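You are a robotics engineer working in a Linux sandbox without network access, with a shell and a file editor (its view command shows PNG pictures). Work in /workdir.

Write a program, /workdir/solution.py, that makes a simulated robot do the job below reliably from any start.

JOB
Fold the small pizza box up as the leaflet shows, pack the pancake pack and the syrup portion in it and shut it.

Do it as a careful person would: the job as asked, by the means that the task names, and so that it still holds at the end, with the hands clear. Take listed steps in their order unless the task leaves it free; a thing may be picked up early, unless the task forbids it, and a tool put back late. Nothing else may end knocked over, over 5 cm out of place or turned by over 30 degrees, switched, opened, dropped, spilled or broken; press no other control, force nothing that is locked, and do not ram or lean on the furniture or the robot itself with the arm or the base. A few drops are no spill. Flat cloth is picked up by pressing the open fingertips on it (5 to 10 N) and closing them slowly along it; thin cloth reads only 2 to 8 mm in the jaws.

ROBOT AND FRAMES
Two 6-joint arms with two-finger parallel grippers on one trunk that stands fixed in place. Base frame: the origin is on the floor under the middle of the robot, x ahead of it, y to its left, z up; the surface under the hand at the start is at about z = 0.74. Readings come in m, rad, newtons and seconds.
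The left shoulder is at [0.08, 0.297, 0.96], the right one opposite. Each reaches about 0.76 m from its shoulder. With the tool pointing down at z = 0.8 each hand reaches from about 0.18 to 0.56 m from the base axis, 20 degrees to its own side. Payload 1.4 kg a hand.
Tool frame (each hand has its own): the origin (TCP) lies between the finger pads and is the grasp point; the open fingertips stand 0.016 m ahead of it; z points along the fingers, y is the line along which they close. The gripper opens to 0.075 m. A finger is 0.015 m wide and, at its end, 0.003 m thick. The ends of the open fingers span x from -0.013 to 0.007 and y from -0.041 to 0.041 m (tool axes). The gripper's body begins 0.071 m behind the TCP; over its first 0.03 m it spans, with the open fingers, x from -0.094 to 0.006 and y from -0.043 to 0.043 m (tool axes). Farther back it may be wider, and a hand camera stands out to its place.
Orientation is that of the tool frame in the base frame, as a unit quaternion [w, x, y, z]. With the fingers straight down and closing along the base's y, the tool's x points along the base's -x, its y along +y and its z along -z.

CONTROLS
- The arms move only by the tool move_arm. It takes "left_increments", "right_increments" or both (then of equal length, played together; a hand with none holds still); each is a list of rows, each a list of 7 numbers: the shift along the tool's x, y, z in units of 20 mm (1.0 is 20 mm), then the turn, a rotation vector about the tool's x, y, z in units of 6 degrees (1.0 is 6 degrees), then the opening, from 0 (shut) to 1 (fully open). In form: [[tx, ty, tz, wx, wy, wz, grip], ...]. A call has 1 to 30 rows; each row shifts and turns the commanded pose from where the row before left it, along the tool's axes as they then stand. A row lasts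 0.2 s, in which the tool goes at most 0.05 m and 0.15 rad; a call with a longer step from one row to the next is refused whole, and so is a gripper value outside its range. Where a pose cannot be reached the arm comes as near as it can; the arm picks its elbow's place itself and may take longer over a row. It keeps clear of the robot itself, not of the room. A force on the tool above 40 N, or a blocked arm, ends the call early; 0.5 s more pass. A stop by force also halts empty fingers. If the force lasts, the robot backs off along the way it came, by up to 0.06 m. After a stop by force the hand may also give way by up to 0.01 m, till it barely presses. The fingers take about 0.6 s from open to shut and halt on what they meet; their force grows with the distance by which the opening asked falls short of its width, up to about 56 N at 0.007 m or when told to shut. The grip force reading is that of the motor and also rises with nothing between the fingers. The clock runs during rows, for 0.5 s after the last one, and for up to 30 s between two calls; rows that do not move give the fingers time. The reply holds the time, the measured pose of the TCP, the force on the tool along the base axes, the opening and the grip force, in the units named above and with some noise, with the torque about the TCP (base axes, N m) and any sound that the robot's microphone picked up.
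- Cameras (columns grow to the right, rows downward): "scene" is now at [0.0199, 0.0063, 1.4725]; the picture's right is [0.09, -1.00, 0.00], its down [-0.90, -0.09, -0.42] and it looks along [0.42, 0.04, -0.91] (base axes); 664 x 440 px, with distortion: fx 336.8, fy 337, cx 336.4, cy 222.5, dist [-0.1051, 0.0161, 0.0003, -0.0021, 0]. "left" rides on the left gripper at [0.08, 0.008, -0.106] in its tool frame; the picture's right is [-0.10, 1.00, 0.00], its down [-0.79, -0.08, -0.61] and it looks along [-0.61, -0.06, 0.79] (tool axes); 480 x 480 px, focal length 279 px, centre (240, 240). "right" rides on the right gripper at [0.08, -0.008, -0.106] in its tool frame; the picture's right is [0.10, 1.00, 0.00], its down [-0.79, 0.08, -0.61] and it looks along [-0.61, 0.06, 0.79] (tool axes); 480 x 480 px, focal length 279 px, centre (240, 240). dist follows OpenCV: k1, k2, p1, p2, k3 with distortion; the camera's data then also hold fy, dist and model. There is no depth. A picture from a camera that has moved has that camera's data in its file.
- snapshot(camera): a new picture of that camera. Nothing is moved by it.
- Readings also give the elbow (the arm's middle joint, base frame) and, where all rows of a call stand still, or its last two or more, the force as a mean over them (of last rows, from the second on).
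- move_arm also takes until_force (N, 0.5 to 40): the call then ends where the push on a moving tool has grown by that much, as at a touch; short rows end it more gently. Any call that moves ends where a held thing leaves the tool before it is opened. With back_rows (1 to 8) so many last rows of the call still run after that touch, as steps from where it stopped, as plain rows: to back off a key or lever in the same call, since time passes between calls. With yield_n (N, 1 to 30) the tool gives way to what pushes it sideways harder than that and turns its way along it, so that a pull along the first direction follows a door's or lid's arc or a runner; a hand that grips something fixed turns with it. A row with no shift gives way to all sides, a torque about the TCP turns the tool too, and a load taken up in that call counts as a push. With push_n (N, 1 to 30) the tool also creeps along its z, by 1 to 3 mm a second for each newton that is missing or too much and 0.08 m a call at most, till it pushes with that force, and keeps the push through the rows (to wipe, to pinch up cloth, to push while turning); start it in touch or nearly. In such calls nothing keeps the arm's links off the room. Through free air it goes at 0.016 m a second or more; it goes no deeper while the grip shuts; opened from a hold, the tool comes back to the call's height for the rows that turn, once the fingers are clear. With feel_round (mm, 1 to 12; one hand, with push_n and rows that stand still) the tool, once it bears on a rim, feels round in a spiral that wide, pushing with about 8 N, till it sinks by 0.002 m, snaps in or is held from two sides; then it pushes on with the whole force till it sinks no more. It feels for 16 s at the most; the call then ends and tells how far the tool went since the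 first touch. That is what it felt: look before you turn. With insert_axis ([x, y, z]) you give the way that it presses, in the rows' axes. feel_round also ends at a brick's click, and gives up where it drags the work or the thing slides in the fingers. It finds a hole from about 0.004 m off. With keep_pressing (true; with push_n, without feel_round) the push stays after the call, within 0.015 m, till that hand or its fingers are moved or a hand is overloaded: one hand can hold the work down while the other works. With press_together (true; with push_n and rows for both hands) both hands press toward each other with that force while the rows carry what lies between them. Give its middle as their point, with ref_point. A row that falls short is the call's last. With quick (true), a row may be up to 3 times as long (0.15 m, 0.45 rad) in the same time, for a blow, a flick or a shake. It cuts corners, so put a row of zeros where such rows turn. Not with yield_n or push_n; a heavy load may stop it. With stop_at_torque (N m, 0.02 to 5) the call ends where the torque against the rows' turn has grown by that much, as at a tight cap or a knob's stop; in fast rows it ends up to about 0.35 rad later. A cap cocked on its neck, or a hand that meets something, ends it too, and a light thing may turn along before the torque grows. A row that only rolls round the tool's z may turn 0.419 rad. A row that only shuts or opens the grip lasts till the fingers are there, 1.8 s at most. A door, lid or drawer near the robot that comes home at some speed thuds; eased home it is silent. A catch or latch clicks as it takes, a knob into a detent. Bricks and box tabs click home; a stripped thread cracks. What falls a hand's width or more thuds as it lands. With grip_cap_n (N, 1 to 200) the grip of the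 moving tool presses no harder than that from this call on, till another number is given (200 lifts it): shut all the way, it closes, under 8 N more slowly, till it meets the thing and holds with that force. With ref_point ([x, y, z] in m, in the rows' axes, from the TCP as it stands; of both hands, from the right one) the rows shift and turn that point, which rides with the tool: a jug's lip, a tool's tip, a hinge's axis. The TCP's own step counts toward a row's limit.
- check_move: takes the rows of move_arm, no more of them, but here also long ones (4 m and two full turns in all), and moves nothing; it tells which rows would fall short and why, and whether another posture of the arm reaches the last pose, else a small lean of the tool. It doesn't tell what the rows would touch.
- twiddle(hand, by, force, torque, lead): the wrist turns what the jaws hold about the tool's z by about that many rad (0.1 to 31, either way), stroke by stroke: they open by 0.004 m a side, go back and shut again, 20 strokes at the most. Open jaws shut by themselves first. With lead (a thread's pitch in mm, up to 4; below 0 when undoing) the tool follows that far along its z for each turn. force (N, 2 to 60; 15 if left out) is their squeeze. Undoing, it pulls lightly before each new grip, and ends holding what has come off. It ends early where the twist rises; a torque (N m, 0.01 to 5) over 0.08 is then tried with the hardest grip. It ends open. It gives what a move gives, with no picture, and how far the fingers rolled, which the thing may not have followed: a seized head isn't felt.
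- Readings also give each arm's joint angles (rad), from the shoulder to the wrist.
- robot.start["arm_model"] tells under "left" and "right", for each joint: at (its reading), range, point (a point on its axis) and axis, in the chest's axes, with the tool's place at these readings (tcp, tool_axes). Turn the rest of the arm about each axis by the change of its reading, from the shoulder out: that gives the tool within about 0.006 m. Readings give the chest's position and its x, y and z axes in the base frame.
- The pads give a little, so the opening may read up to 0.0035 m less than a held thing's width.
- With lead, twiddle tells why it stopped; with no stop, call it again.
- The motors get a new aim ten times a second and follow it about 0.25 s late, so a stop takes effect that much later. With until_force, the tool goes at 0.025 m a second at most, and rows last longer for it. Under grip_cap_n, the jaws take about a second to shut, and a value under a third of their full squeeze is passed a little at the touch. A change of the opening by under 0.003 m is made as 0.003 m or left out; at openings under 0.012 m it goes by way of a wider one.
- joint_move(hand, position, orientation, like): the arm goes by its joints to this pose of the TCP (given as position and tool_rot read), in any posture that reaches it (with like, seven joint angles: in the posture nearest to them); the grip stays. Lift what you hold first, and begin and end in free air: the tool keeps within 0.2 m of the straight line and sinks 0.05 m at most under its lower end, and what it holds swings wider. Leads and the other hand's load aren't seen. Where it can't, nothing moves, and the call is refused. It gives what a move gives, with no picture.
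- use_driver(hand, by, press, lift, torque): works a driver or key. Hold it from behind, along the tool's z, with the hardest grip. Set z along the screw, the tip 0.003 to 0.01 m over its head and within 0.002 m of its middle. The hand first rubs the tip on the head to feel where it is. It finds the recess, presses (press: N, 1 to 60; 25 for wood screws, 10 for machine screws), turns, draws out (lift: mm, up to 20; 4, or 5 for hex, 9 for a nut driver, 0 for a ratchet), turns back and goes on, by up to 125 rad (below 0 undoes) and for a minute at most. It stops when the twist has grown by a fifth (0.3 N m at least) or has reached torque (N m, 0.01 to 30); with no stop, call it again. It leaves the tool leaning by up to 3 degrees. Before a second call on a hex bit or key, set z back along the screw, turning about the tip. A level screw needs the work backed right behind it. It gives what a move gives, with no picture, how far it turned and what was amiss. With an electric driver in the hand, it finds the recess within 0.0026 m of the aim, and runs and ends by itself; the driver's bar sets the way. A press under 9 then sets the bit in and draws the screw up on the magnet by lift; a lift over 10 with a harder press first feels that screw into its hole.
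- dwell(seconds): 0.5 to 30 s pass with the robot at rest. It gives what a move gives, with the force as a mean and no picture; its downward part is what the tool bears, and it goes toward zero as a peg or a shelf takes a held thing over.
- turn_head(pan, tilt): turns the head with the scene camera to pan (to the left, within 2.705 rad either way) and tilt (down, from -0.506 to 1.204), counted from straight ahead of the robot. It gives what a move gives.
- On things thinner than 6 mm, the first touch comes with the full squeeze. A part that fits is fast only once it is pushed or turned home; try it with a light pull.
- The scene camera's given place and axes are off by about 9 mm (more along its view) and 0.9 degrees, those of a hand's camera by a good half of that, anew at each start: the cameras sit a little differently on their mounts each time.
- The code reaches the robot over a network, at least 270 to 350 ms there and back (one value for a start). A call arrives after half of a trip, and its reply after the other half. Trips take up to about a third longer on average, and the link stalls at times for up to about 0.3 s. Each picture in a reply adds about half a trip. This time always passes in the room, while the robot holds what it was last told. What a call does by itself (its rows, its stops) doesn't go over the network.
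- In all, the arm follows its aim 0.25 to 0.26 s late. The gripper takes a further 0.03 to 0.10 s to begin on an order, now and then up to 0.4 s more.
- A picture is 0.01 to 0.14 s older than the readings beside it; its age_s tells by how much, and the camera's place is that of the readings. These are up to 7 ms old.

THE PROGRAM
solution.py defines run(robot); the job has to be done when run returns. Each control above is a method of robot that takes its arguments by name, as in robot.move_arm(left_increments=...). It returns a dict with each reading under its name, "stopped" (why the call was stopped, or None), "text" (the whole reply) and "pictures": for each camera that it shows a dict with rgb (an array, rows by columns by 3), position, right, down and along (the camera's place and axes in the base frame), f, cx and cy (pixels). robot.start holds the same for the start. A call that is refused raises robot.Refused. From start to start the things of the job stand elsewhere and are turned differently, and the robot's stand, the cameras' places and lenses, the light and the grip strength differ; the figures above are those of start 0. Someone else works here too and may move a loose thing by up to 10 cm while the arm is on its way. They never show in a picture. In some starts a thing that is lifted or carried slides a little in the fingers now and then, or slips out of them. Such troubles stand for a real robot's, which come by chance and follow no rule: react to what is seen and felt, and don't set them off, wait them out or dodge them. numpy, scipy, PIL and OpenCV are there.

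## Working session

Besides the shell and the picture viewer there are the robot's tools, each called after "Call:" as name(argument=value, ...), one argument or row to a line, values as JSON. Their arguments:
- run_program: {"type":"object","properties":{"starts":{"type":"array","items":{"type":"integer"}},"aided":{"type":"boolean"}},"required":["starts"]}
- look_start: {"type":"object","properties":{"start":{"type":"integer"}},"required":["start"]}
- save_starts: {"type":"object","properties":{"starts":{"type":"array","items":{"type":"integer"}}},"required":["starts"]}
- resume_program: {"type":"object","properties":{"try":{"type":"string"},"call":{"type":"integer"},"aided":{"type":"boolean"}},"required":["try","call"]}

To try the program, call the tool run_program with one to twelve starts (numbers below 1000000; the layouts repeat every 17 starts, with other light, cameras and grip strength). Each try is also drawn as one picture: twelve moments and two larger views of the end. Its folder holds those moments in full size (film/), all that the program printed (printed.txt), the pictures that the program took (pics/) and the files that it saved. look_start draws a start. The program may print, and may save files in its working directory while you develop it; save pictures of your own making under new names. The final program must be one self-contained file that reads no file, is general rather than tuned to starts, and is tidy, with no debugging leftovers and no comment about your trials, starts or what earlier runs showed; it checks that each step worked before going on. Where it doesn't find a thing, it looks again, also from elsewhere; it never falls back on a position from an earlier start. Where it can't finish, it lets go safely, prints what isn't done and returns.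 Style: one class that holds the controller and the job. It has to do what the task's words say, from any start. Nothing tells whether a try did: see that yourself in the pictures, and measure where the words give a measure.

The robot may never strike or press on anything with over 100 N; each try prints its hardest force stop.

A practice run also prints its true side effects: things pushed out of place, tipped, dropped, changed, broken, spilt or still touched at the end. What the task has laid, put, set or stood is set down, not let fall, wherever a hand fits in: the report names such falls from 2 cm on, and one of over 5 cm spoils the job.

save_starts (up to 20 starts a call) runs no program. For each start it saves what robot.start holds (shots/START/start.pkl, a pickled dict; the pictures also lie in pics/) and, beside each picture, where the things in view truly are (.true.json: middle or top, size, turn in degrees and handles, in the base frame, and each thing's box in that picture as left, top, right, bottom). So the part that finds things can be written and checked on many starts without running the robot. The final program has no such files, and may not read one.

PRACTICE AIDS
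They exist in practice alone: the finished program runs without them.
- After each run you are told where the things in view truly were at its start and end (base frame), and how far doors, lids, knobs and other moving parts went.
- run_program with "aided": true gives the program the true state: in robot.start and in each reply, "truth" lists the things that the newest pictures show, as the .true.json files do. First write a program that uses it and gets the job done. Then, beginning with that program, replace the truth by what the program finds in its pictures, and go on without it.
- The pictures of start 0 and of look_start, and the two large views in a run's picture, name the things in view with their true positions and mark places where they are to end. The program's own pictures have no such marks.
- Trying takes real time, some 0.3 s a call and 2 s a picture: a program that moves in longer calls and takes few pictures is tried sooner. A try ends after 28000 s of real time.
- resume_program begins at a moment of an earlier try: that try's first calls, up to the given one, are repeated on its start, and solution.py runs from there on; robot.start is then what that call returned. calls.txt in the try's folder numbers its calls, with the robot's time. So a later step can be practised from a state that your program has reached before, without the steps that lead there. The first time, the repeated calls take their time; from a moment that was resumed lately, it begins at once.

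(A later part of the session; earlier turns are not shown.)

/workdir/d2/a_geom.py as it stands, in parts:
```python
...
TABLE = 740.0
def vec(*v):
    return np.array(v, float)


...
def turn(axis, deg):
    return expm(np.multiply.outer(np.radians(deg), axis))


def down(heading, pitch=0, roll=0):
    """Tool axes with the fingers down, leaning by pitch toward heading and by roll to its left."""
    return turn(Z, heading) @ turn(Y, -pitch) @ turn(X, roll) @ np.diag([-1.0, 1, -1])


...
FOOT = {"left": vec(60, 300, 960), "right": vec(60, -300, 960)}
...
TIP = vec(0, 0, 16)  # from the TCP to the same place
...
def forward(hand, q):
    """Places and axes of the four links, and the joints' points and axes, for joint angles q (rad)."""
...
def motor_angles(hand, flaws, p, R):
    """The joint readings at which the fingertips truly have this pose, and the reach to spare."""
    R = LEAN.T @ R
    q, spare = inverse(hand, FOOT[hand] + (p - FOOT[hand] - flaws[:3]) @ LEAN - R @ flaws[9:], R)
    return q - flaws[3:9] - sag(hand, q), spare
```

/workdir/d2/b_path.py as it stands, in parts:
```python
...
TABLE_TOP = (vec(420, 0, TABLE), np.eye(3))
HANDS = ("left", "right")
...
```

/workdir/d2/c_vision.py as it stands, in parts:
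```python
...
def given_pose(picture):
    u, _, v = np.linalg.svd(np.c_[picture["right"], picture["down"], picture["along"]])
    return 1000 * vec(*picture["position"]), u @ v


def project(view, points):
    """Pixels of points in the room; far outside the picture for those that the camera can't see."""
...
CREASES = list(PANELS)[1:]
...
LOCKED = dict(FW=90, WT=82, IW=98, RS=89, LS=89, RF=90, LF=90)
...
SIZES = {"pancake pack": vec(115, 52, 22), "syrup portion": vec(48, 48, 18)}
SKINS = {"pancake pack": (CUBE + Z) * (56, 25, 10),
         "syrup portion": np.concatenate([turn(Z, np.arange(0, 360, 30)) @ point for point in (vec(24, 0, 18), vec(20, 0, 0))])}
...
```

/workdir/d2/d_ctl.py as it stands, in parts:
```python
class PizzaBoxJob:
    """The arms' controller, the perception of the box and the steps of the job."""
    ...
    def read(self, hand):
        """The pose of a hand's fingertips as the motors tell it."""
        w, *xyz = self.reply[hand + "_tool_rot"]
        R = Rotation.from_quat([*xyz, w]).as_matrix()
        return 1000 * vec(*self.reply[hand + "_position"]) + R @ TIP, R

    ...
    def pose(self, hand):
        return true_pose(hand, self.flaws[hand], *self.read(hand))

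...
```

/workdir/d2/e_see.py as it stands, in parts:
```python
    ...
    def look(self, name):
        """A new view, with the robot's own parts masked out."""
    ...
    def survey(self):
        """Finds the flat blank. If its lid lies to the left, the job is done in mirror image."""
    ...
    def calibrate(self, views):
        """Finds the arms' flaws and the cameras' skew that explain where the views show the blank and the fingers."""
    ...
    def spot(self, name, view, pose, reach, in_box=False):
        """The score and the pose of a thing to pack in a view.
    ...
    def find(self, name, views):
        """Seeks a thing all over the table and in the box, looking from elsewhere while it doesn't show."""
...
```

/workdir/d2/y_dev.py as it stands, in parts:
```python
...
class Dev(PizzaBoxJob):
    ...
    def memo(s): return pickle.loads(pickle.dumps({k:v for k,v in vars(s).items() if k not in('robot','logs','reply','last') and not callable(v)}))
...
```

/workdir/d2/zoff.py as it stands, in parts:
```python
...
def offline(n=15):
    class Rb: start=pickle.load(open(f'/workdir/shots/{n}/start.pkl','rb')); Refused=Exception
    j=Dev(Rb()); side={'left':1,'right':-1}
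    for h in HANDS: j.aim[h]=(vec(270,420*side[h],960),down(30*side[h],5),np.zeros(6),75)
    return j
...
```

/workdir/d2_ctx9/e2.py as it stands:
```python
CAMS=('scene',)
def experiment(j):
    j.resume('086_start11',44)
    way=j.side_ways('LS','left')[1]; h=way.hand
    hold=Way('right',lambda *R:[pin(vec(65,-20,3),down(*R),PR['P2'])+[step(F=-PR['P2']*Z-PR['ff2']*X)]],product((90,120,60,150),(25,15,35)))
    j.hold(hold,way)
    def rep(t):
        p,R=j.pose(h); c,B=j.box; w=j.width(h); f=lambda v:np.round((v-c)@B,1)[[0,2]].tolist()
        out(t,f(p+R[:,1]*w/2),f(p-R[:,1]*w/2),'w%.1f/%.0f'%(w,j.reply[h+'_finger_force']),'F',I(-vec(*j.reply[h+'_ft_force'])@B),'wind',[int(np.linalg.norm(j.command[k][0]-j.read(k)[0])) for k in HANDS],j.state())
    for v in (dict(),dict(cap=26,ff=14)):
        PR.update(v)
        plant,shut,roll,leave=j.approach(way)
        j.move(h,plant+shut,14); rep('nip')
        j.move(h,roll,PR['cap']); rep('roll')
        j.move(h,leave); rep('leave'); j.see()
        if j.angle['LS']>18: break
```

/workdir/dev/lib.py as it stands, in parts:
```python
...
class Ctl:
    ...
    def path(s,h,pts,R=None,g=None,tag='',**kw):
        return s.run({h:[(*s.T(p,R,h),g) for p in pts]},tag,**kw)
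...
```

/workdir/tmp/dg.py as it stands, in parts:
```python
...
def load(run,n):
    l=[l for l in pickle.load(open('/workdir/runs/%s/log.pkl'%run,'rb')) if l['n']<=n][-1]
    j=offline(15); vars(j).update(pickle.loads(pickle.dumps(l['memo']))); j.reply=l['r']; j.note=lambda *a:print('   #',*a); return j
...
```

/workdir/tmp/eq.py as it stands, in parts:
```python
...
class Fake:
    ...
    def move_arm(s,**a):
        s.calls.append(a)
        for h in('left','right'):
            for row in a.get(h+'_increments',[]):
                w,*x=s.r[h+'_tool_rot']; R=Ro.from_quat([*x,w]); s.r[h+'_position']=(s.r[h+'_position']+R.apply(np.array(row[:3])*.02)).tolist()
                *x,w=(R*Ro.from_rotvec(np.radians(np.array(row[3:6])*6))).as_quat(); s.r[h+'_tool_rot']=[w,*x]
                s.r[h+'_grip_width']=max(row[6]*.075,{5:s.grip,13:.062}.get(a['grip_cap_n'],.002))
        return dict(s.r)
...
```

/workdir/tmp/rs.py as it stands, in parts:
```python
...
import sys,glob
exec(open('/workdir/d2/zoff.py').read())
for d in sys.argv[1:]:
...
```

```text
truly, at the start (base frame, m): small pizza box middle [0.474, 0.093, 0.741], turned 173.0 degrees; pancake pack middle [0.472, 0.487, 0.751], turned -125.0 degrees; small pizza box inside top [0.474, 0.091, 0.743], turned 173.0 degrees; syrup portion middle [0.507, -0.298, 0.749], turned 35.0 degrees; small pizza box right front ear middle [0.382, 0.218, 0.741], turned to -0.0 degrees (shut 90.0, open 0.0); small pizza box right side middle [0.368, 0.106, 0.741], turned to -0.0 degrees (shut 90.0, open 0.0); small pizza box front wall middle [0.488, 0.204, 0.741], turned to -0.0 degrees (shut 90.0, open 0.0); small pizza box wall top middle [0.492, 0.233, 0.741], turned to -0.0 degrees (shut 90.0, open 0.0); small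 pizza box inner wall middle [0.496, 0.261, 0.741], turned to -0.0 degrees (shut 90.0, open 0.0); small pizza box right back ear middle [0.354, -0.004, 0.741], turned to 0.0 degrees (shut 90.0, open 0.0); small pizza box lid flap middle [0.433, -0.226, 0.741], turned to 0.0 degrees (shut 90.0, open 0.0); small pizza box left front ear middle [0.594, 0.191, 0.741], turned to -0.0 degrees (shut 90.0, open 0.0); small pizza box back wall middle [0.46, -0.019, 0.741], turned to -0.0 degrees (shut 90.0, open 0.0); small pizza box left side middle [0.58, 0.079, 0.741], turned to -0.0 degrees (shut 90.0, open 0.0); small pizza box right lid wing middle [0.35, -0.116, 0.741], turned to 0.0 degrees (shut 90.0, open 0.0); small pizza box lid middle [0.446, -0.125, 0.741], turned to 0.0 degrees (shut 90.0, open 0.0)
truly, at the end (base frame, m): small pizza box middle [0.365, 0.09, 0.741], turned 174.0 degrees; pancake pack middle [0.494, 0.57, 0.751], turned -115.0 degrees; small pizza box inside top [0.365, 0.089, 0.743], turned 174.0 degrees; syrup portion middle [0.507, -0.298, 0.749], turned 35.0 degrees; small pizza box lid flap middle [0.336, -0.196, 0.844], turned to 57.4 degrees (shut 90.0, open 0.0); small pizza box right front ear middle [0.321, 0.179, 0.768], turned to 89.6 degrees (shut 90.0, open 0.0); small pizza box wall top middle [0.374, 0.173, 0.793], turned to 80.5 degrees (shut 90.0, open 0.0); small pizza box front wall middle [0.374, 0.177, 0.767], turned to 89.5 degrees (shut 90.0, open 0.0); small pizza box inner wall middle [0.373, 0.17, 0.768], turned to 98.6 degrees (shut 90.0, open 0.0); small pizza box right lid wing middle [0.26, -0.105, 0.811], turned to 66.5 degrees (shut 90.0, open 0.0); small pizza box lid middle [0.344, -0.118, 0.793], turned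 to -1.6 degrees (shut 90.0, open 0.0); small pizza box left lid wing middle [0.43, -0.123, 0.81], turned to 63.3 degrees (shut 90.0, open 0.0); small pizza box right side middle [0.284, 0.099, 0.767], turned to 88.8 degrees (shut 90.0, open 0.0); small pizza box left side middle [0.447, 0.082, 0.767], turned to 88.8 degrees (shut 90.0, open 0.0)
truly, parts that move: small pizza box right front ear turns from 90 (shut) to 0 (open) degrees: -0 at the start, -4.4 to 93.4 on the way, 89.6 at the end; small pizza box right side turns from 90 (shut) to 0 (open) degrees: -0 at the start, -0 to 138.6 on the way, 88.8 at the end; small pizza box front wall turns from 90 (shut) to 0 (open) degrees: -0 at the start, -0.6 to 90.6 on the way, 89.5 at the end; small pizza box wall top turns from 90 (shut) to 0 (open) degrees: -0 at the start, -0.2 to 83.8 on the way, 80.5 at the end; small pizza box inner wall turns from 90 (shut) to 0 (open) degrees: -0 at the start, -0 to 123.9 on the way, 98.6 at the end; small pizza box right back ear turns from 90 (shut) to 0 (open) degrees: 0 at the start, -4.5 to 146.2 on the way, 86.7 at the end; small pizza box lid flap turns from 90 (shut) to 0 (open) degrees: 0 at the start, -24.1 to 76 on the way, 57.4 at the end; small pizza box left front ear turns from 90 (shut) to 0 (open) degrees: -0 at the start, -3.3 to 112.6 on the way, 89.6 at the end
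While packing the pancake pack: the pancake pack is not in the jaws.
While packing the pancake pack: the pancake pack is not in the jaws.
While packing the pancake pack: there is no room.
While packing the pancake pack: there is no room.
While packing the pancake pack: there is no room.
Stopped: packing the pancake pack failed again and again. Not done: packing the pancake pack, packing the syrup portion, shutting the lid.

start 117: the program ran to its end; ended at 1246 s after 479 calls; force stops 0; side effects: none; picture: runs/140_start117/film.png
truly, at the start (base frame, m): small pizza box middle [0.366, 0.077, 0.741], turned -177.0 degrees; pancake pack middle [0.451, 0.386, 0.751], turned 76.0 degrees; small pizza box inside top [0.366, 0.075, 0.743], turned -177.0 degrees; syrup portion middle [0.339, -0.407, 0.749], turned 131.0 degrees; small pizza box right front ear middle [0.252, 0.183, 0.741], turned to -0.0 degrees (shut 90.0, open 0.0); small pizza box front wall middle [0.359, 0.189, 0.741], turned to -0.0 degrees (shut 90.0, open 0.0); small pizza box right side middle [0.259, 0.071, 0.741], turned to -0.0 degrees (shut 90.0, open 0.0); small pizza box wall top middle [0.357, 0.218, 0.741], turned to -0.0 degrees (shut 90.0, open 0.0); small pizza box inner wall middle [0.356, 0.246, 0.741], turned to -0.0 degrees (shut 90.0, open 0.0); small pizza box left front ear middle [0.466, 0.195, 0.741], turned to -0.0 degrees (shut 90.0, open 0.0); small pizza box left side middle [0.473, 0.083, 0.741], turned to -0.0 degrees (shut 90.0, open 0.0); small pizza box lid flap middle [0.384, -0.244, 0.741], turned to 0.0 degrees (shut 90.0, open 0.0); small pizza box right back ear middle [0.265, -0.041, 0.741], turned to 0.0 degrees (shut 90.0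, open 0.0); small pizza box back wall middle [0.372, -0.035, 0.741], turned to -0.0 degrees (shut 90.0, open 0.0); small pizza box left back ear middle [0.479, -0.028, 0.741], turned to 0.0 degrees (shut 90.0, open 0.0); small pizza box right lid wing middle [0.282, -0.151, 0.741], turned to 0.0 degrees (shut 90.0, open 0.0)
truly, at the end (base frame, m): small pizza box inside top [0.414, 0.081, 0.743], turned 153.0 degrees; small pizza box wall top middle [0.453, 0.157, 0.793], turned to 79.5 degrees (shut 90.0, open 0.0); small pizza box right side middle [0.342, 0.12, 0.767], turned to 89.2 degrees (shut 90.0, open 0.0); small pizza box right lid wing middle [0.344, 0.116, 0.773], turned to 87.8 degrees (shut 90.0, open 0.0); small pizza box front wall middle [0.454, 0.159, 0.767], turned to 89.6 degrees (shut 90.0, open 0.0); small pizza box lid flap middle [0.45, 0.15, 0.772], turned to 88.0 degrees (shut 90.0, open 0.0); small pizza box inner wall middle [0.451, 0.154, 0.769], turned to 100.8 degrees (shut 90.0, open 0.0); small pizza box lid middle [0.412, 0.077, 0.793], turned to 90.7 degrees (shut 90.0, open 0.0)
truly, parts that move: small pizza box right front ear turns from 90 (shut) to 0 (open) degrees: -0 at the start, -3.5 to 95 on the way, 89.6 at the end; small pizza box front wall turns from 90 (shut) to 0 (open) degrees: -0 at the start, -0.1 to 90.5 on the way, 89.6 at the end; small pizza box right side turns from 90 (shut) to 0 (open) degrees: -0 at the start, -0 to 137.9 on the way, 89.2 at the end; small pizza box wall top turns from 90 (shut) to 0 (open) degrees: -0 at the start, -0.2 to 80.6 on the way, 79.5 at the end; small pizza box inner wall turns from 90 (shut) to 0 (open) degrees: -0 at the start, -0 to 105.9 on the way, 100.8 at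 the end; small pizza box left front ear turns from 90 (shut) to 0 (open) degrees: -0 at the start, -3.8 to 113.6 on the way, 89.6 at the end; small pizza box left side turns from 90 (shut) to 0 (open) degrees: -0 at the start, -0 to 138.2 on the way, 89.2 at the end; small pizza box lid flap turns from 90 (shut) to 0 (open) degrees: 0 at the start, -26 to 106.1 on the way, 88 at the end
The box is folded, packed and shut.

start 118: the program ran to its end; ended at 1104 s after 438 calls; force stops 0; side effects: none; picture: runs/140_start118/film.png
truly, at the start (base frame, m): small pizza box middle [0.512, 0.012, 0.741], turned 151.0 degrees; pancake pack middle [0.557, 0.365, 0.751], turned 176.0 degrees; small pizza box inside top [0.511, 0.01, 0.743], turned 151.0 degrees; syrup portion middle [0.565, -0.329, 0.749], turned -49.0 degrees; small pizza box right lid wing middle [0.32, -0.137, 0.741], turned to 0.0 degrees (shut 90.0, open 0.0); small pizza box right back ear middle [0.364, -0.035, 0.741], turned to 0.0 degrees (shut 90.0, open 0.0); small pizza box lid middle [0.406, -0.181, 0.741], turned to 0.0 degrees (shut 90.0, open 0.0); small pizza box back wall middle [0.458, -0.087, 0.741], turned to -0.0 degrees (shut 90.0, open 0.0); small pizza box lid flap middle [0.357, -0.27, 0.741], turned to 0.0 degrees (shut 90.0, open 0.0); small pizza box left lid wing middle [0.49, -0.23, 0.741], turned to 0.0 degrees (shut 90.0, open 0.0); small pizza box right side middle [0.418, 0.063, 0.741], turned to -0.0 degrees (shut 90.0, open 0.0); small pizza box left back ear middle [0.552, -0.138, 0.741], turned to 0.0 degrees (shut 90.0, open 0.0); small pizza box left side middle [0.606, -0.04, 0.741], turned to -0.0 degrees (shut 90.0, open 0.0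); small pizza box right front ear middle [0.472, 0.162, 0.741], turned to -0.0 degrees (shut 90.0, open 0.0); small pizza box front wall middle [0.566, 0.11, 0.741], turned to -0.0 degrees (shut 90.0, open 0.0)
truly, at the end (base frame, m): small pizza box inside top [0.427, 0.08, 0.743], turned 166.0 degrees; small pizza box wall top middle [0.448, 0.162, 0.793], turned to 88.5 degrees (shut 90.0, open 0.0); small pizza box front wall middle [0.449, 0.166, 0.767], turned to 89.5 degrees (shut 90.0, open 0.0); small pizza box inner wall middle [0.447, 0.159, 0.768], turned to 92.0 degrees (shut 90.0, open 0.0); small pizza box lid flap middle [0.446, 0.155, 0.771], turned to 86.5 degrees (shut 90.0, open 0.0); small pizza box right side middle [0.348, 0.101, 0.767], turned to 89.2 degrees (shut 90.0, open 0.0); small pizza box right lid wing middle [0.351, 0.097, 0.773], turned to 87.8 degrees (shut 90.0, open 0.0); small pizza box lid middle [0.426, 0.075, 0.792], turned to 92.0 degrees (shut 90.0, open 0.0)
truly, parts that move: small pizza box right lid wing turns from 90 (shut) to 0 (open) degrees: 0 at the start, 0 to 121.2 on the way, 87.8 at the end; small pizza box right back ear turns from 90 (shut) to 0 (open) degrees: 0 at the start, -2.2 to 145.2 on the way, 89.2 at the end; small pizza box lid turns from 90 (shut) to 0 (open) degrees: 0 at the start, -1.6 to 92 on the way, 92 at the end; small pizza box back wall turns from 90 (shut) to 0 (open) degrees: -0 at the start, -1.6 to 90.5 on the way, 88.1 at the end; small pizza box lid flap turns from 90 (shut) to 0 (open) degrees: 0 at the start, -23.6 to 106.8 on the way, 86.5 at the end; small pizza box left lid wing turns from 90 (shut) to 0 (open) degrees: 0 at the start, 0 to 118 on the way, 87.8 at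 the end; small pizza box right side turns from 90 (shut) to 0 (open) degrees: -0 at the start, -0 to 136.7 on the way, 89.2 at the end; small pizza box left back ear turns from 90 (shut) to 0 (open) degrees: 0 at the start, -3.2 to 142.8 on the way, 89.4 at the end
The box is folded, packed and shut.
```

View /workdir/runs/140_start116/film.png

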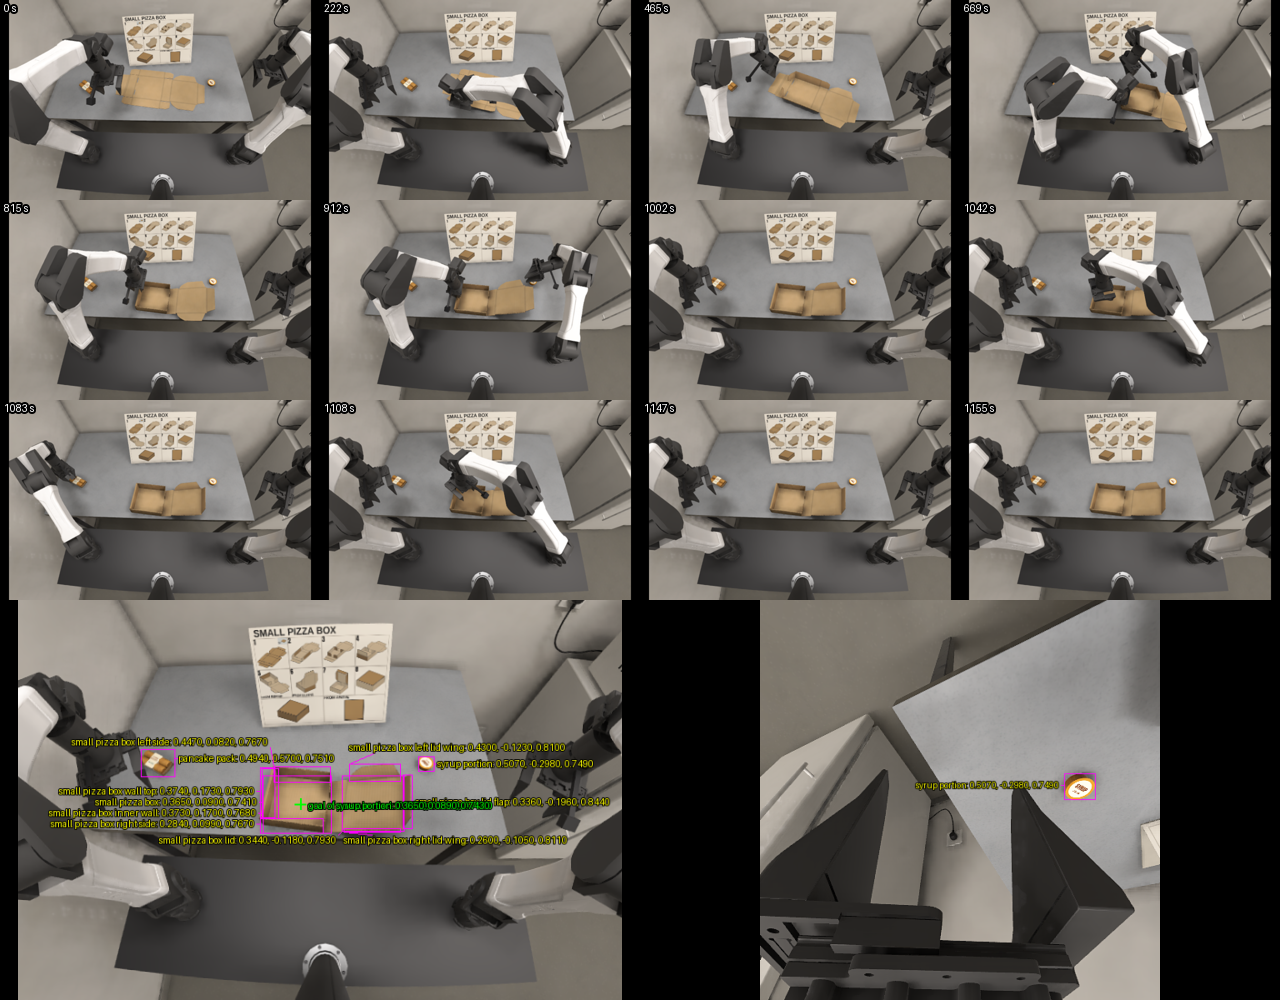

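View /workdir/runs/140_start113/film.png

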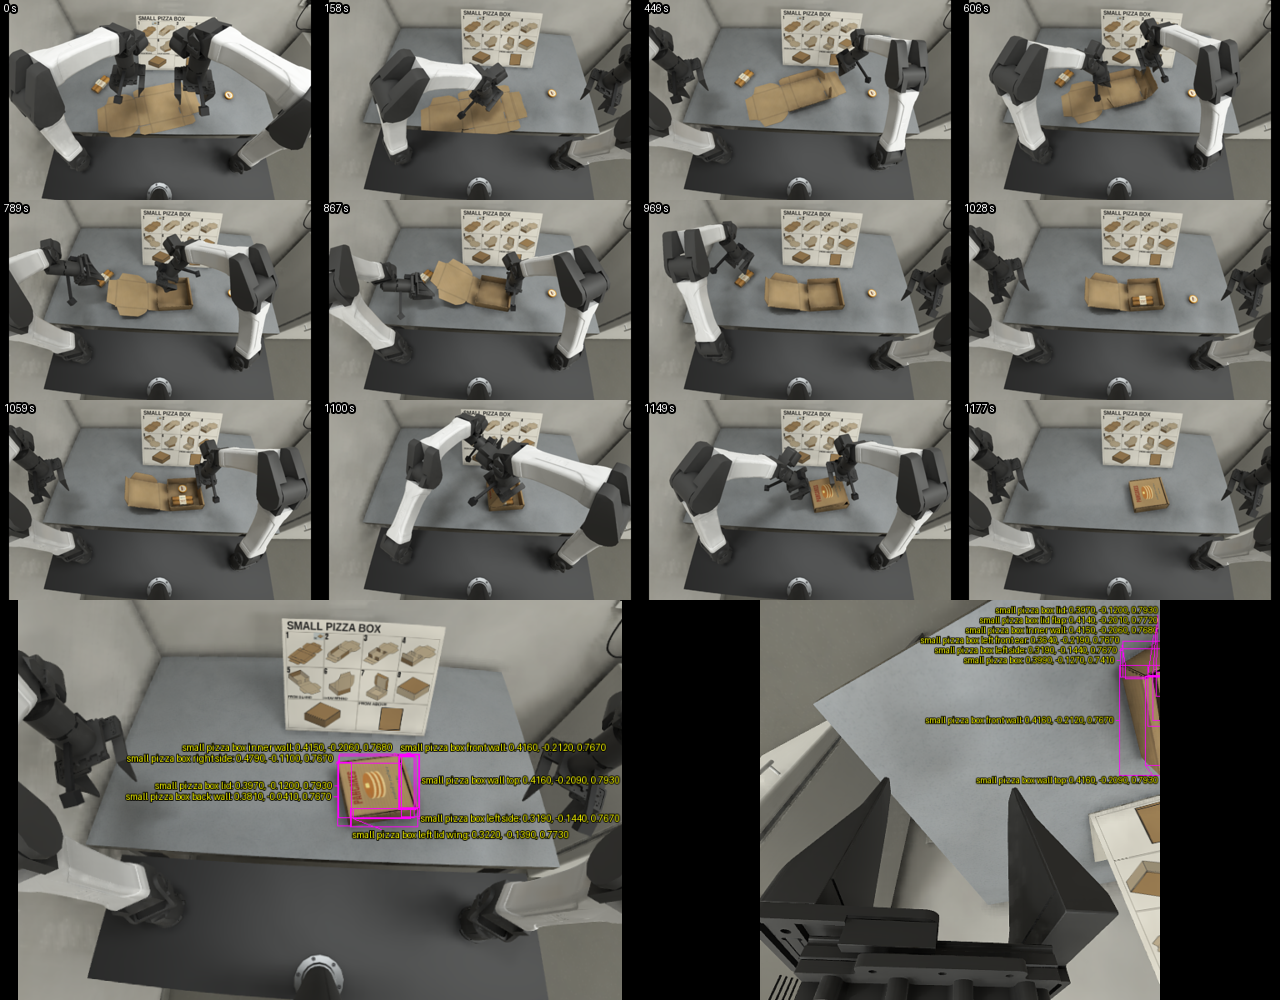

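```bash
cd /workdir; ls runs/140_start116; tail -95 runs/140_start116/calls.txt | tr '\n' ';'; echo; ls runs/140_start116/pics | tail -70 | tr '\n' ' '; cat d2/m.py
```

```text
calls.txt
film
film.png
pics
printed.txt
solution.py
354 903.1 s move_arm;355 905.5 s move_arm;356 905.8 s snapshot;357 906.3 s snapshot;358 911.7 s move_arm;359 912.1 s snapshot;360 912.6 s snapshot;361 913.1 s snapshot;362 918.0 s move_arm;363 924.9 s move_arm;364 926.5 s move_arm;365 928.7 s move_arm;366 929.0 s snapshot;367 929.5 s snapshot;368 930.0 s snapshot;369 937.0 s move_arm;370 937.3 s snapshot;371 937.8 s snapshot;372 938.3 s snapshot;373 942.9 s move_arm;374 949.7 s move_arm;375 950.7 s move_arm;376 952.9 s move_arm;377 953.2 s snapshot;378 953.8 s snapshot;379 954.2 s snapshot;380 962.0 s move_arm;381 963.8 s move_arm;382 964.2 s snapshot;383 964.7 s snapshot;384 969.9 s move_arm;385 973.5 s move_arm;386 973.8 s snapshot;387 978.4 s move_arm;388 978.7 s snapshot;389 979.3 s snapshot;390 989.3 s move_arm;391 992.2 s move_arm;392 992.5 s snapshot;393 997.0 s move_arm;394 997.4 s snapshot;395 1001.7 s snapshot;396 1006.6 s move_arm;397 1006.9 s snapshot;398 1007.5 s snapshot;399 1012.7 s move_arm;400 1017.7 s move_arm;401 1018.0 s snapshot;402 1018.5 s snapshot;403 1025.1 s move_arm;404 1028.9 s move_arm;405 1029.2 s snapshot;406 1029.7 s snapshot;407 1034.9 s move_arm;408 1042.0 s move_arm;409 1042.3 s snapshot;410 1042.8 s snapshot;411 1051.2 s move_arm;412 1053.9 s move_arm;413 1054.2 s snapshot;414 1054.8 s snapshot;415 1059.1 s move_arm;416 1062.6 s move_arm;417 1062.9 s snapshot;418 1063.5 s snapshot;419 1069.1 s move_arm;420 1069.4 s snapshot;421 1070.1 s snapshot;422 1079.7 s move_arm;423 1082.5 s move_arm;424 1082.8 s snapshot;425 1087.6 s move_arm;426 1087.9 s snapshot;427 1092.0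 s snapshot;428 1096.9 s move_arm;429 1097.2 s snapshot;430 1097.7 s snapshot;431 1103.0 s move_arm;432 1108.1 s move_arm;433 1108.4 s snapshot;434 1108.9 s snapshot;435 1115.7 s move_arm;436 1119.5 s move_arm;437 1119.8 s snapshot;438 1120.3 s snapshot;439 1125.4 s move_arm;440 1132.5 s move_arm;441 1132.8 s snapshot;442 1133.4 s snapshot;443 1142.0 s move_arm;444 1142.5 s snapshot;445 1147.2 s snapshot;446 1149.2 s snapshot;447 1153.0 s snapshot;448 1154.9 s snapshot;
412_scene.json 412_scene.png 413_left.json 413_left.png 416_scene.json 416_scene.png 418_scene.json 418_scene.png 419_scene.json 419_scene.png 421_scene.json 421_scene.png 422_left.json 422_left.png 425_scene.json 425_scene.png 426_right.json 426_right.png 429_scene.json 429_scene.png 430_left.json 430_left.png 433_scene.json 433_scene.png 434_right.json 434_right.png 437_scene.json 437_scene.png 438_left.json 438_left.png 441_scene.json 441_scene.png 442_left.json 442_left.png 444_scene.json 444_scene.png 445_left.json 445_left.png 448_scene.json 448_scene.png 450_scene.json 450_scene.png 451_scene.json 451_scene.png 453_scene.json 453_scene.png 454_left.json 454_left.png 457_scene.json 457_scene.png 458_right.json 458_right.png 461_scene.json 461_scene.png 462_left.json 462_left.png 465_scene.json 465_scene.png 466_right.json 466_right.png 468_scene.json 468_scene.png 469_scene.json 469_scene.png 470_scene.json 470_scene.png 471_scene.json 471_scene.png 472_scene.json 472_scene.png import sys,glob,cv2,numpy as np
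# montage of a run's pictures: m.py run [pattern] [cols] [height]
d=sorted(glob.glob(f'/workdir/runs/{sys.argv[1]}*'))[0]; pats=(sys.argv[2] if len(sys.argv)>2 else '').split(',')
fs=[f for f in sorted(glob.glob(d+'/pics/*.png')) if any(p in f.split('/')[-1] for p in pats)]; cols=int(sys.argv[3]) if len(sys.argv)>3 else 4; H=int(sys.argv[4]) if len(sys.argv)>4 else 360
ims=[]
for f in fs:
    im=cv2.imread(f)
    if im.shape[1]>500: im=im[20:400,140:520]
    im=cv2.resize(im,(H,H),interpolation=cv2.INTER_CUBIC if H>im.shape[0] else cv2.INTER_AREA); cv2.putText(im,f.split('/')[-1][:-4],(4,14),0,.5,(0,255,255),1); ims.append(im)
ims+=[0*ims[0]]*(-len(ims)%cols)
cv2.imwrite('/workdir/tmp/a.png',np.vstack([np.hstack(ims[i:i+cols]) for i in range(0,len(ims),cols)]))
```

```bash
cd /workdir; python3 - <<'EOF'
import cv2,numpy as np,glob,json
fs=[f for f in sorted(glob.glob('runs/140_start116/pics/*.png')) if 396<=int(f.split('/')[-1][:3])<=451]
print([f.split('/')[-1] for f in fs])
ims=[]
for f in fs:
    if 'right' in f: continue
    im=cv2.imread(f)
    if im.shape[1]>500: im=im[40:330,10:300]
    im=cv2.resize(im,(250,250),interpolation=cv2.INTER_AREA); cv2.putText(im,f.split('/')[-1][:-4],(4,14),0,.5,(0,255,255),1); ims.append(im)
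ims+=[0*ims[0]]*(-len(ims)%6)
cv2.imwrite('tmp/a.png',np.vstack([np.hstack(ims[i:i+6]) for i in range(0,len(ims),6)]))
EOF
cat runs/140_start116/pics/412_scene.json; cat d2/zoff.py; cat d2/x.sh d2/e2.py
```

```text
['396_right.png', '401_scene.png', '402_left.png', '403_right.png', '406_scene.png', '407_left.png', '410_scene.png', '412_scene.png', '413_left.png', '416_scene.png', '418_scene.png', '419_scene.png', '421_scene.png', '422_left.png', '425_scene.png', '426_right.png', '429_scene.png', '430_left.png', '433_scene.png', '434_right.png', '437_scene.png', '438_left.png', '441_scene.png', '442_left.png', '444_scene.png', '445_left.png', '448_scene.png', '450_scene.png', '451_scene.png']
{"position": [0.0213, 0.0033, 1.4734], "right": [0.0497, -0.9988, 0.0], "down": [-0.8987, -0.0447, -0.4364], "along": [0.4358, 0.0217, -0.8998], "f": 302.6, "cx": 336.4, "cy": 222.5, "fy": 302.8, "dist": [-0.1051, 0.0161, 0.0003, -0.0021, 0], "model": "radial", "age_s": 0.048}# offline job object
import glob,pickle
src=''.join(open(f).read() for f in sorted(glob.glob('/workdir/d2/[a-y]_*.py')))
exec(compile(src,'src','exec'),globals())
def out(*a): pass
def offline(n=15):
    class Rb: start=pickle.load(open(f'/workdir/shots/{n}/start.pkl','rb')); Refused=Exception
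    j=Dev(Rb()); side={'left':1,'right':-1}
    for h in HANDS: j.aim[h]=(vec(270,420*side[h],960),down(30*side[h],5),np.zeros(6),75)
    return j
def replay(l,j=None):
    "the job as it stood at a logged look, and that view"
    keep=j is not None
    j=j or offline(15)
    if not keep: 
        m=pickle.loads(pickle.dumps(l['memo']))
        if 'tr' not in m: m['tr']=m.pop('things'); m['angle'].pop('floor')
        vars(j).update(m); j.worked=m.get('worked') or {k for k,v in j.angle.items() if abs(v)>2.5}
    j.reply=l['r']
    class Rb:
        def snapshot(_,camera): return dict(pictures={camera:l['pic']})
    j.robot=Rb(); return j,PizzaBoxJob.look(j,l['cam'])
#!/bin/bash
# x.sh eN run call from : build an experiment that resumes there
cd /workdir; cat d2/[a-y]_*.py d2/$1.py > solution.py; echo "RES=('$2',$3); FROM=${4:-0}; PRE=dict($5)" >> solution.py; python3 -c "import ast;ast.parse(open('solution.py').read())"
def experiment(j):
    j.resume(*RES); j.angle.update(PRE); j.let_go(); j.take_stock()
    for s in j.steps()[FROM:]: j.attempt(*s)
```

View /workdir/tmp/a.png

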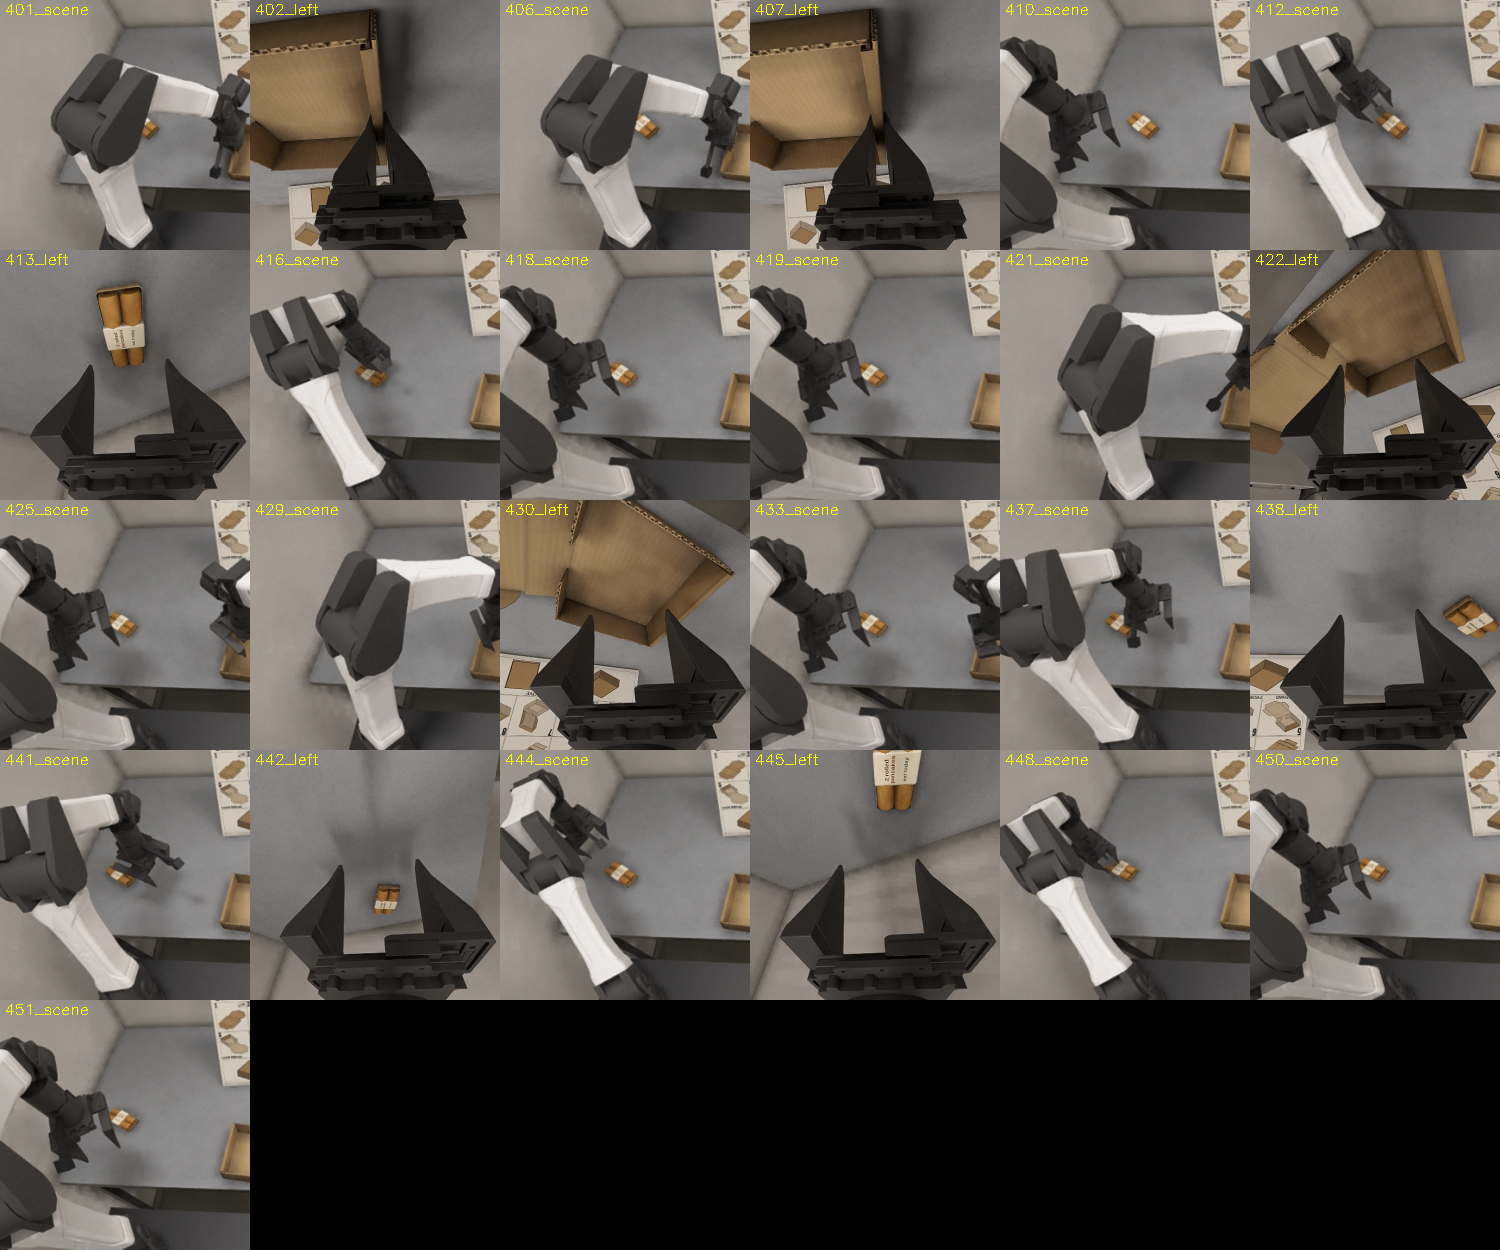

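Call:
save_starts(
  starts=[116,115,105],
)

```text
shots/116: start.pkl, pics/000_scene.true.json, pics/000_right.true.json, pics/000_left.true.json
shots/115: start.pkl, pics/000_scene.true.json, pics/000_right.true.json, pics/000_left.true.json
shots/105: start.pkl, pics/000_scene.true.json, pics/000_right.true.json, pics/000_left.true.json
```

```bash
cd /workdir; ls runs/140_start116/pics/*.png | head -40 | xargs -n1 basename | tr '\n' ' '; head -50 runs/140_start116/calls.txt | tr '\n' ';'
```

```text
000_left.png 000_right.png 000_scene.png 005_scene.png 008_left.png 010_left.png 013_left.png 015_left.png 018_left.png 020_left.png 023_left.png 025_left.png 029_right.png 032_right.png 034_right.png 037_right.png 039_right.png 042_right.png 044_right.png 047_right.png 051_scene.png 052_scene.png 053_left.png 056_scene.png 057_left.png 062_scene.png 063_left.png 067_scene.png 068_left.png 069_right.png 074_scene.png 075_left.png 076_right.png 079_scene.png 080_left.png 081_right.png 086_scene.png 087_left.png 088_right.png 094_scene.png 1 2.8 s move_arm;2 5.2 s move_arm;3 6.7 s turn_head;4 7.0 s snapshot;5 13.2 s move_arm;6 13.6 s snapshot;7 17.6 s move_arm;8 17.9 s snapshot;9 21.8 s move_arm;10 22.2 s snapshot;11 26.4 s move_arm;12 26.7 s snapshot;13 31.0 s move_arm;14 31.4 s snapshot;15 35.2 s move_arm;16 35.5 s snapshot;17 40.2 s move_arm;18 40.6 s snapshot;19 44.6 s move_arm;20 44.9 s snapshot;21 49.5 s move_arm;22 53.3 s move_arm;23 53.6 s snapshot;24 57.8 s move_arm;25 58.1 s snapshot;26 61.9 s move_arm;27 62.2 s snapshot;28 67.0 s move_arm;29 67.3 s snapshot;30 71.2 s move_arm;31 71.5 s snapshot;32 75.5 s move_arm;33 75.8 s snapshot;34 80.2 s move_arm;35 80.5 s snapshot;36 84.8 s move_arm;37 85.1 s snapshot;38 89.8 s move_arm;39 91.1 s turn_head;40 91.4 s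 snapshot;41 103.5 s snapshot;42 104.0 s snapshot;43 113.2 s move_arm;44 113.5 s snapshot;45 114.0 s snapshot;46 117.8 s move_arm;47 120.2 s move_arm;48 122.4 s move_arm;49 122.7 s snapshot;50 123.2 s snapshot;
```

```bash
cd /workdir; cat > tmp/off.py <<'EOF'
# offline job from the pictures of an unaided run
import json,glob,pickle,os
exec(open('/workdir/d2/zoff.py').read())
def picture(run,n):
    f=glob.glob('/workdir/runs/%s/pics/%03d_*.png'%(run,n))[0]; p=json.load(open(f[:-4]+'.json')); p['rgb']=cv2.imread(f)[...,::-1].copy(); return f[:-4].split('_')[-1],p
def setpose(j,h,p,R,w=75):
    *x,ww=Rotation.from_matrix(R).as_quat(); j.reply=dict(j.reply,**{h+'_position':((p-R@TIP)/1000).tolist(),h+'_tool_rot':[ww,*x],h+'_grip_width':w/1000})
    j.command[h]=p,R; j.aim[h]=(*j.pose(h),np.zeros(6),w)
def parked(j,h):
    s=np.sign(FOOT[h][1]); setpose(j,h,*forward(h,motor_angles(h,j.flaws[h],vec(270,420*s,960),down(30*s,5))[0])[0][3])
def at_pic(j,run,n):
    h,p=picture(run,n); c,C=j.mount[h]; P,R=given_pose(p); setpose(j,h,P-R@C.T@c,R@C.T)
def view(j,run,n):
    name,p=picture(run,n)
    if name in HANDS: at_pic(j,run,n)
    class Rb:
        def snapshot(_,camera): return dict(pictures={camera:p})
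        def turn_head(_,**a): return j.reply
    j.robot=Rb(); return PizzaBoxJob.look(j,name)
def calibrated(run):
    st=int(run.split('start')[1]); j=offline(st); j.note=lambda *a:print('  #',*a); j.tr={}; f='/workdir/tmp/cal_%s.pkl'%run
    if os.path.exists(f): vars(j).update(pickle.load(open(f,'rb'))); return j
    ns=sorted(int(os.path.basename(x)[:3]) for x in glob.glob('/workdir/runs/%s/pics/*.png'%run))[3:]
    for h in HANDS: parked(j,h)
    view(j,run,ns[0]); j.look=lambda name:PizzaBoxJob.look(j,name); views=[j.survey()]
    for name in SIZES: PizzaBoxJob.find(j,name,views)
    for n in ns[1:]:
        if picture(run,n)[0]=='scene': break
        for h in HANDS: parked(j,h)
        views.append(view(j,run,n))
    for h in HANDS: parked(j,h)
    view(j,run,n); j.survey(); PizzaBoxJob.calibrate(j,views); j.calibrated=True; del j.look
    pickle.dump(j.memo(),open(f,'wb')); return j
def folded(j,x,y,yaw,**a):
    j.box=vec(x,y,TABLE),turn(Z,yaw)*(1 if j.front=='left' else vec(-1,1,1)); j.angle.update(LOCKED,RB=87,LB=87,BW=27,LID=0,RW=66,LW=63,FL=57); j.angle.update(a); j.locked=True; j.worked=set(CREASES)
def P(pose): return '%s %.0f'%(I(pose[0][:2]),np.degrees(np.arctan2(pose[1][1,0],pose[1][0,0]))%180)
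EOF
cat > tmp/t1.py <<'EOF'
exec(open('/workdir/tmp/off.py').read())
run='140_start116'; j=calibrated(run); print({k:P(v) for k,v in j.things.items()},P(j.box))
folded(j,365,90,174); N='pancake pack'; j.things.pop(N)
ims=[]
for sc,hd in ((410,None),(412,413),(418,None),(419,None),(437,438),(441,442),(444,445),(450,None),(451,None),(468,None)):
    parked(j,'left'); parked(j,'right')
    if hd: at_pic(j,run,hd)
    for n in [sc]+[hd]*bool(hd):
        v=view(j,run,n); s,pose=PizzaBoxJob.spot(j,N,v,TABLE_TOP,700); print(n,v['name'],'%.2f'%s,P(pose), 'hand',I(j.pose('left')[0]))
        im=v['rgb'][...,::-1].copy(); im[np.isnan(v['tint'])]//=2
        cv2.polylines(im,[cv2.convexHull(np.int32(project(v,pose[0]+SKINS[N]@pose[1].T)))],True,(0,0,255),1)
        if v['name']=='scene': im=im[80:280,50:250]
        im=cv2.resize(im,(300,300)); cv2.putText(im,'%d %.2f'%(n,s),(4,14),0,.5,(0,255,255),1); ims.append(im)
ims+=[0*ims[0]]*(-len(ims)%5)
cv2.imwrite('tmp/a.png',np.vstack([np.hstack(ims[i:i+5]) for i in range(0,len(ims),5)]))
EOF
python3 tmp/t1.py
```

```text
{'pancake pack': '[472 496] 57', 'syrup portion': '[524 -296] 0'} [482 98] 173
410 scene 0.71 [476 488] 54 hand [270 420 960]
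412 scene 0.55 [476 488] 54 hand [474 489 817]
413 left 0.54 [488 504] 57 hand [474 489 817]
418 scene 0.52 [480 568] 60 hand [270 420 960]
419 scene 0.52 [480 568] 60 hand [270 420 960]
437 scene 0.44 [480 568] 60 hand [408 371 833]
438 left 0.34 [492 600] 69 hand [408 371 833]
441 scene 0.41 [480 568] 60 hand [422 368 835]
442 left 0.66 [484 576] 63 hand [422 368 835]
444 scene 0.63 [480 568] 60 hand [478 574 802]
445 left 0.25 [424 496] 81 hand [478 574 802]
450 scene 0.54 [500 572] 63 hand [270 420 960]
451 scene 0.54 [500 572] 63 hand [270 420 960]
468 scene 0.55 [500 572] 63 hand [270 420 960]
```

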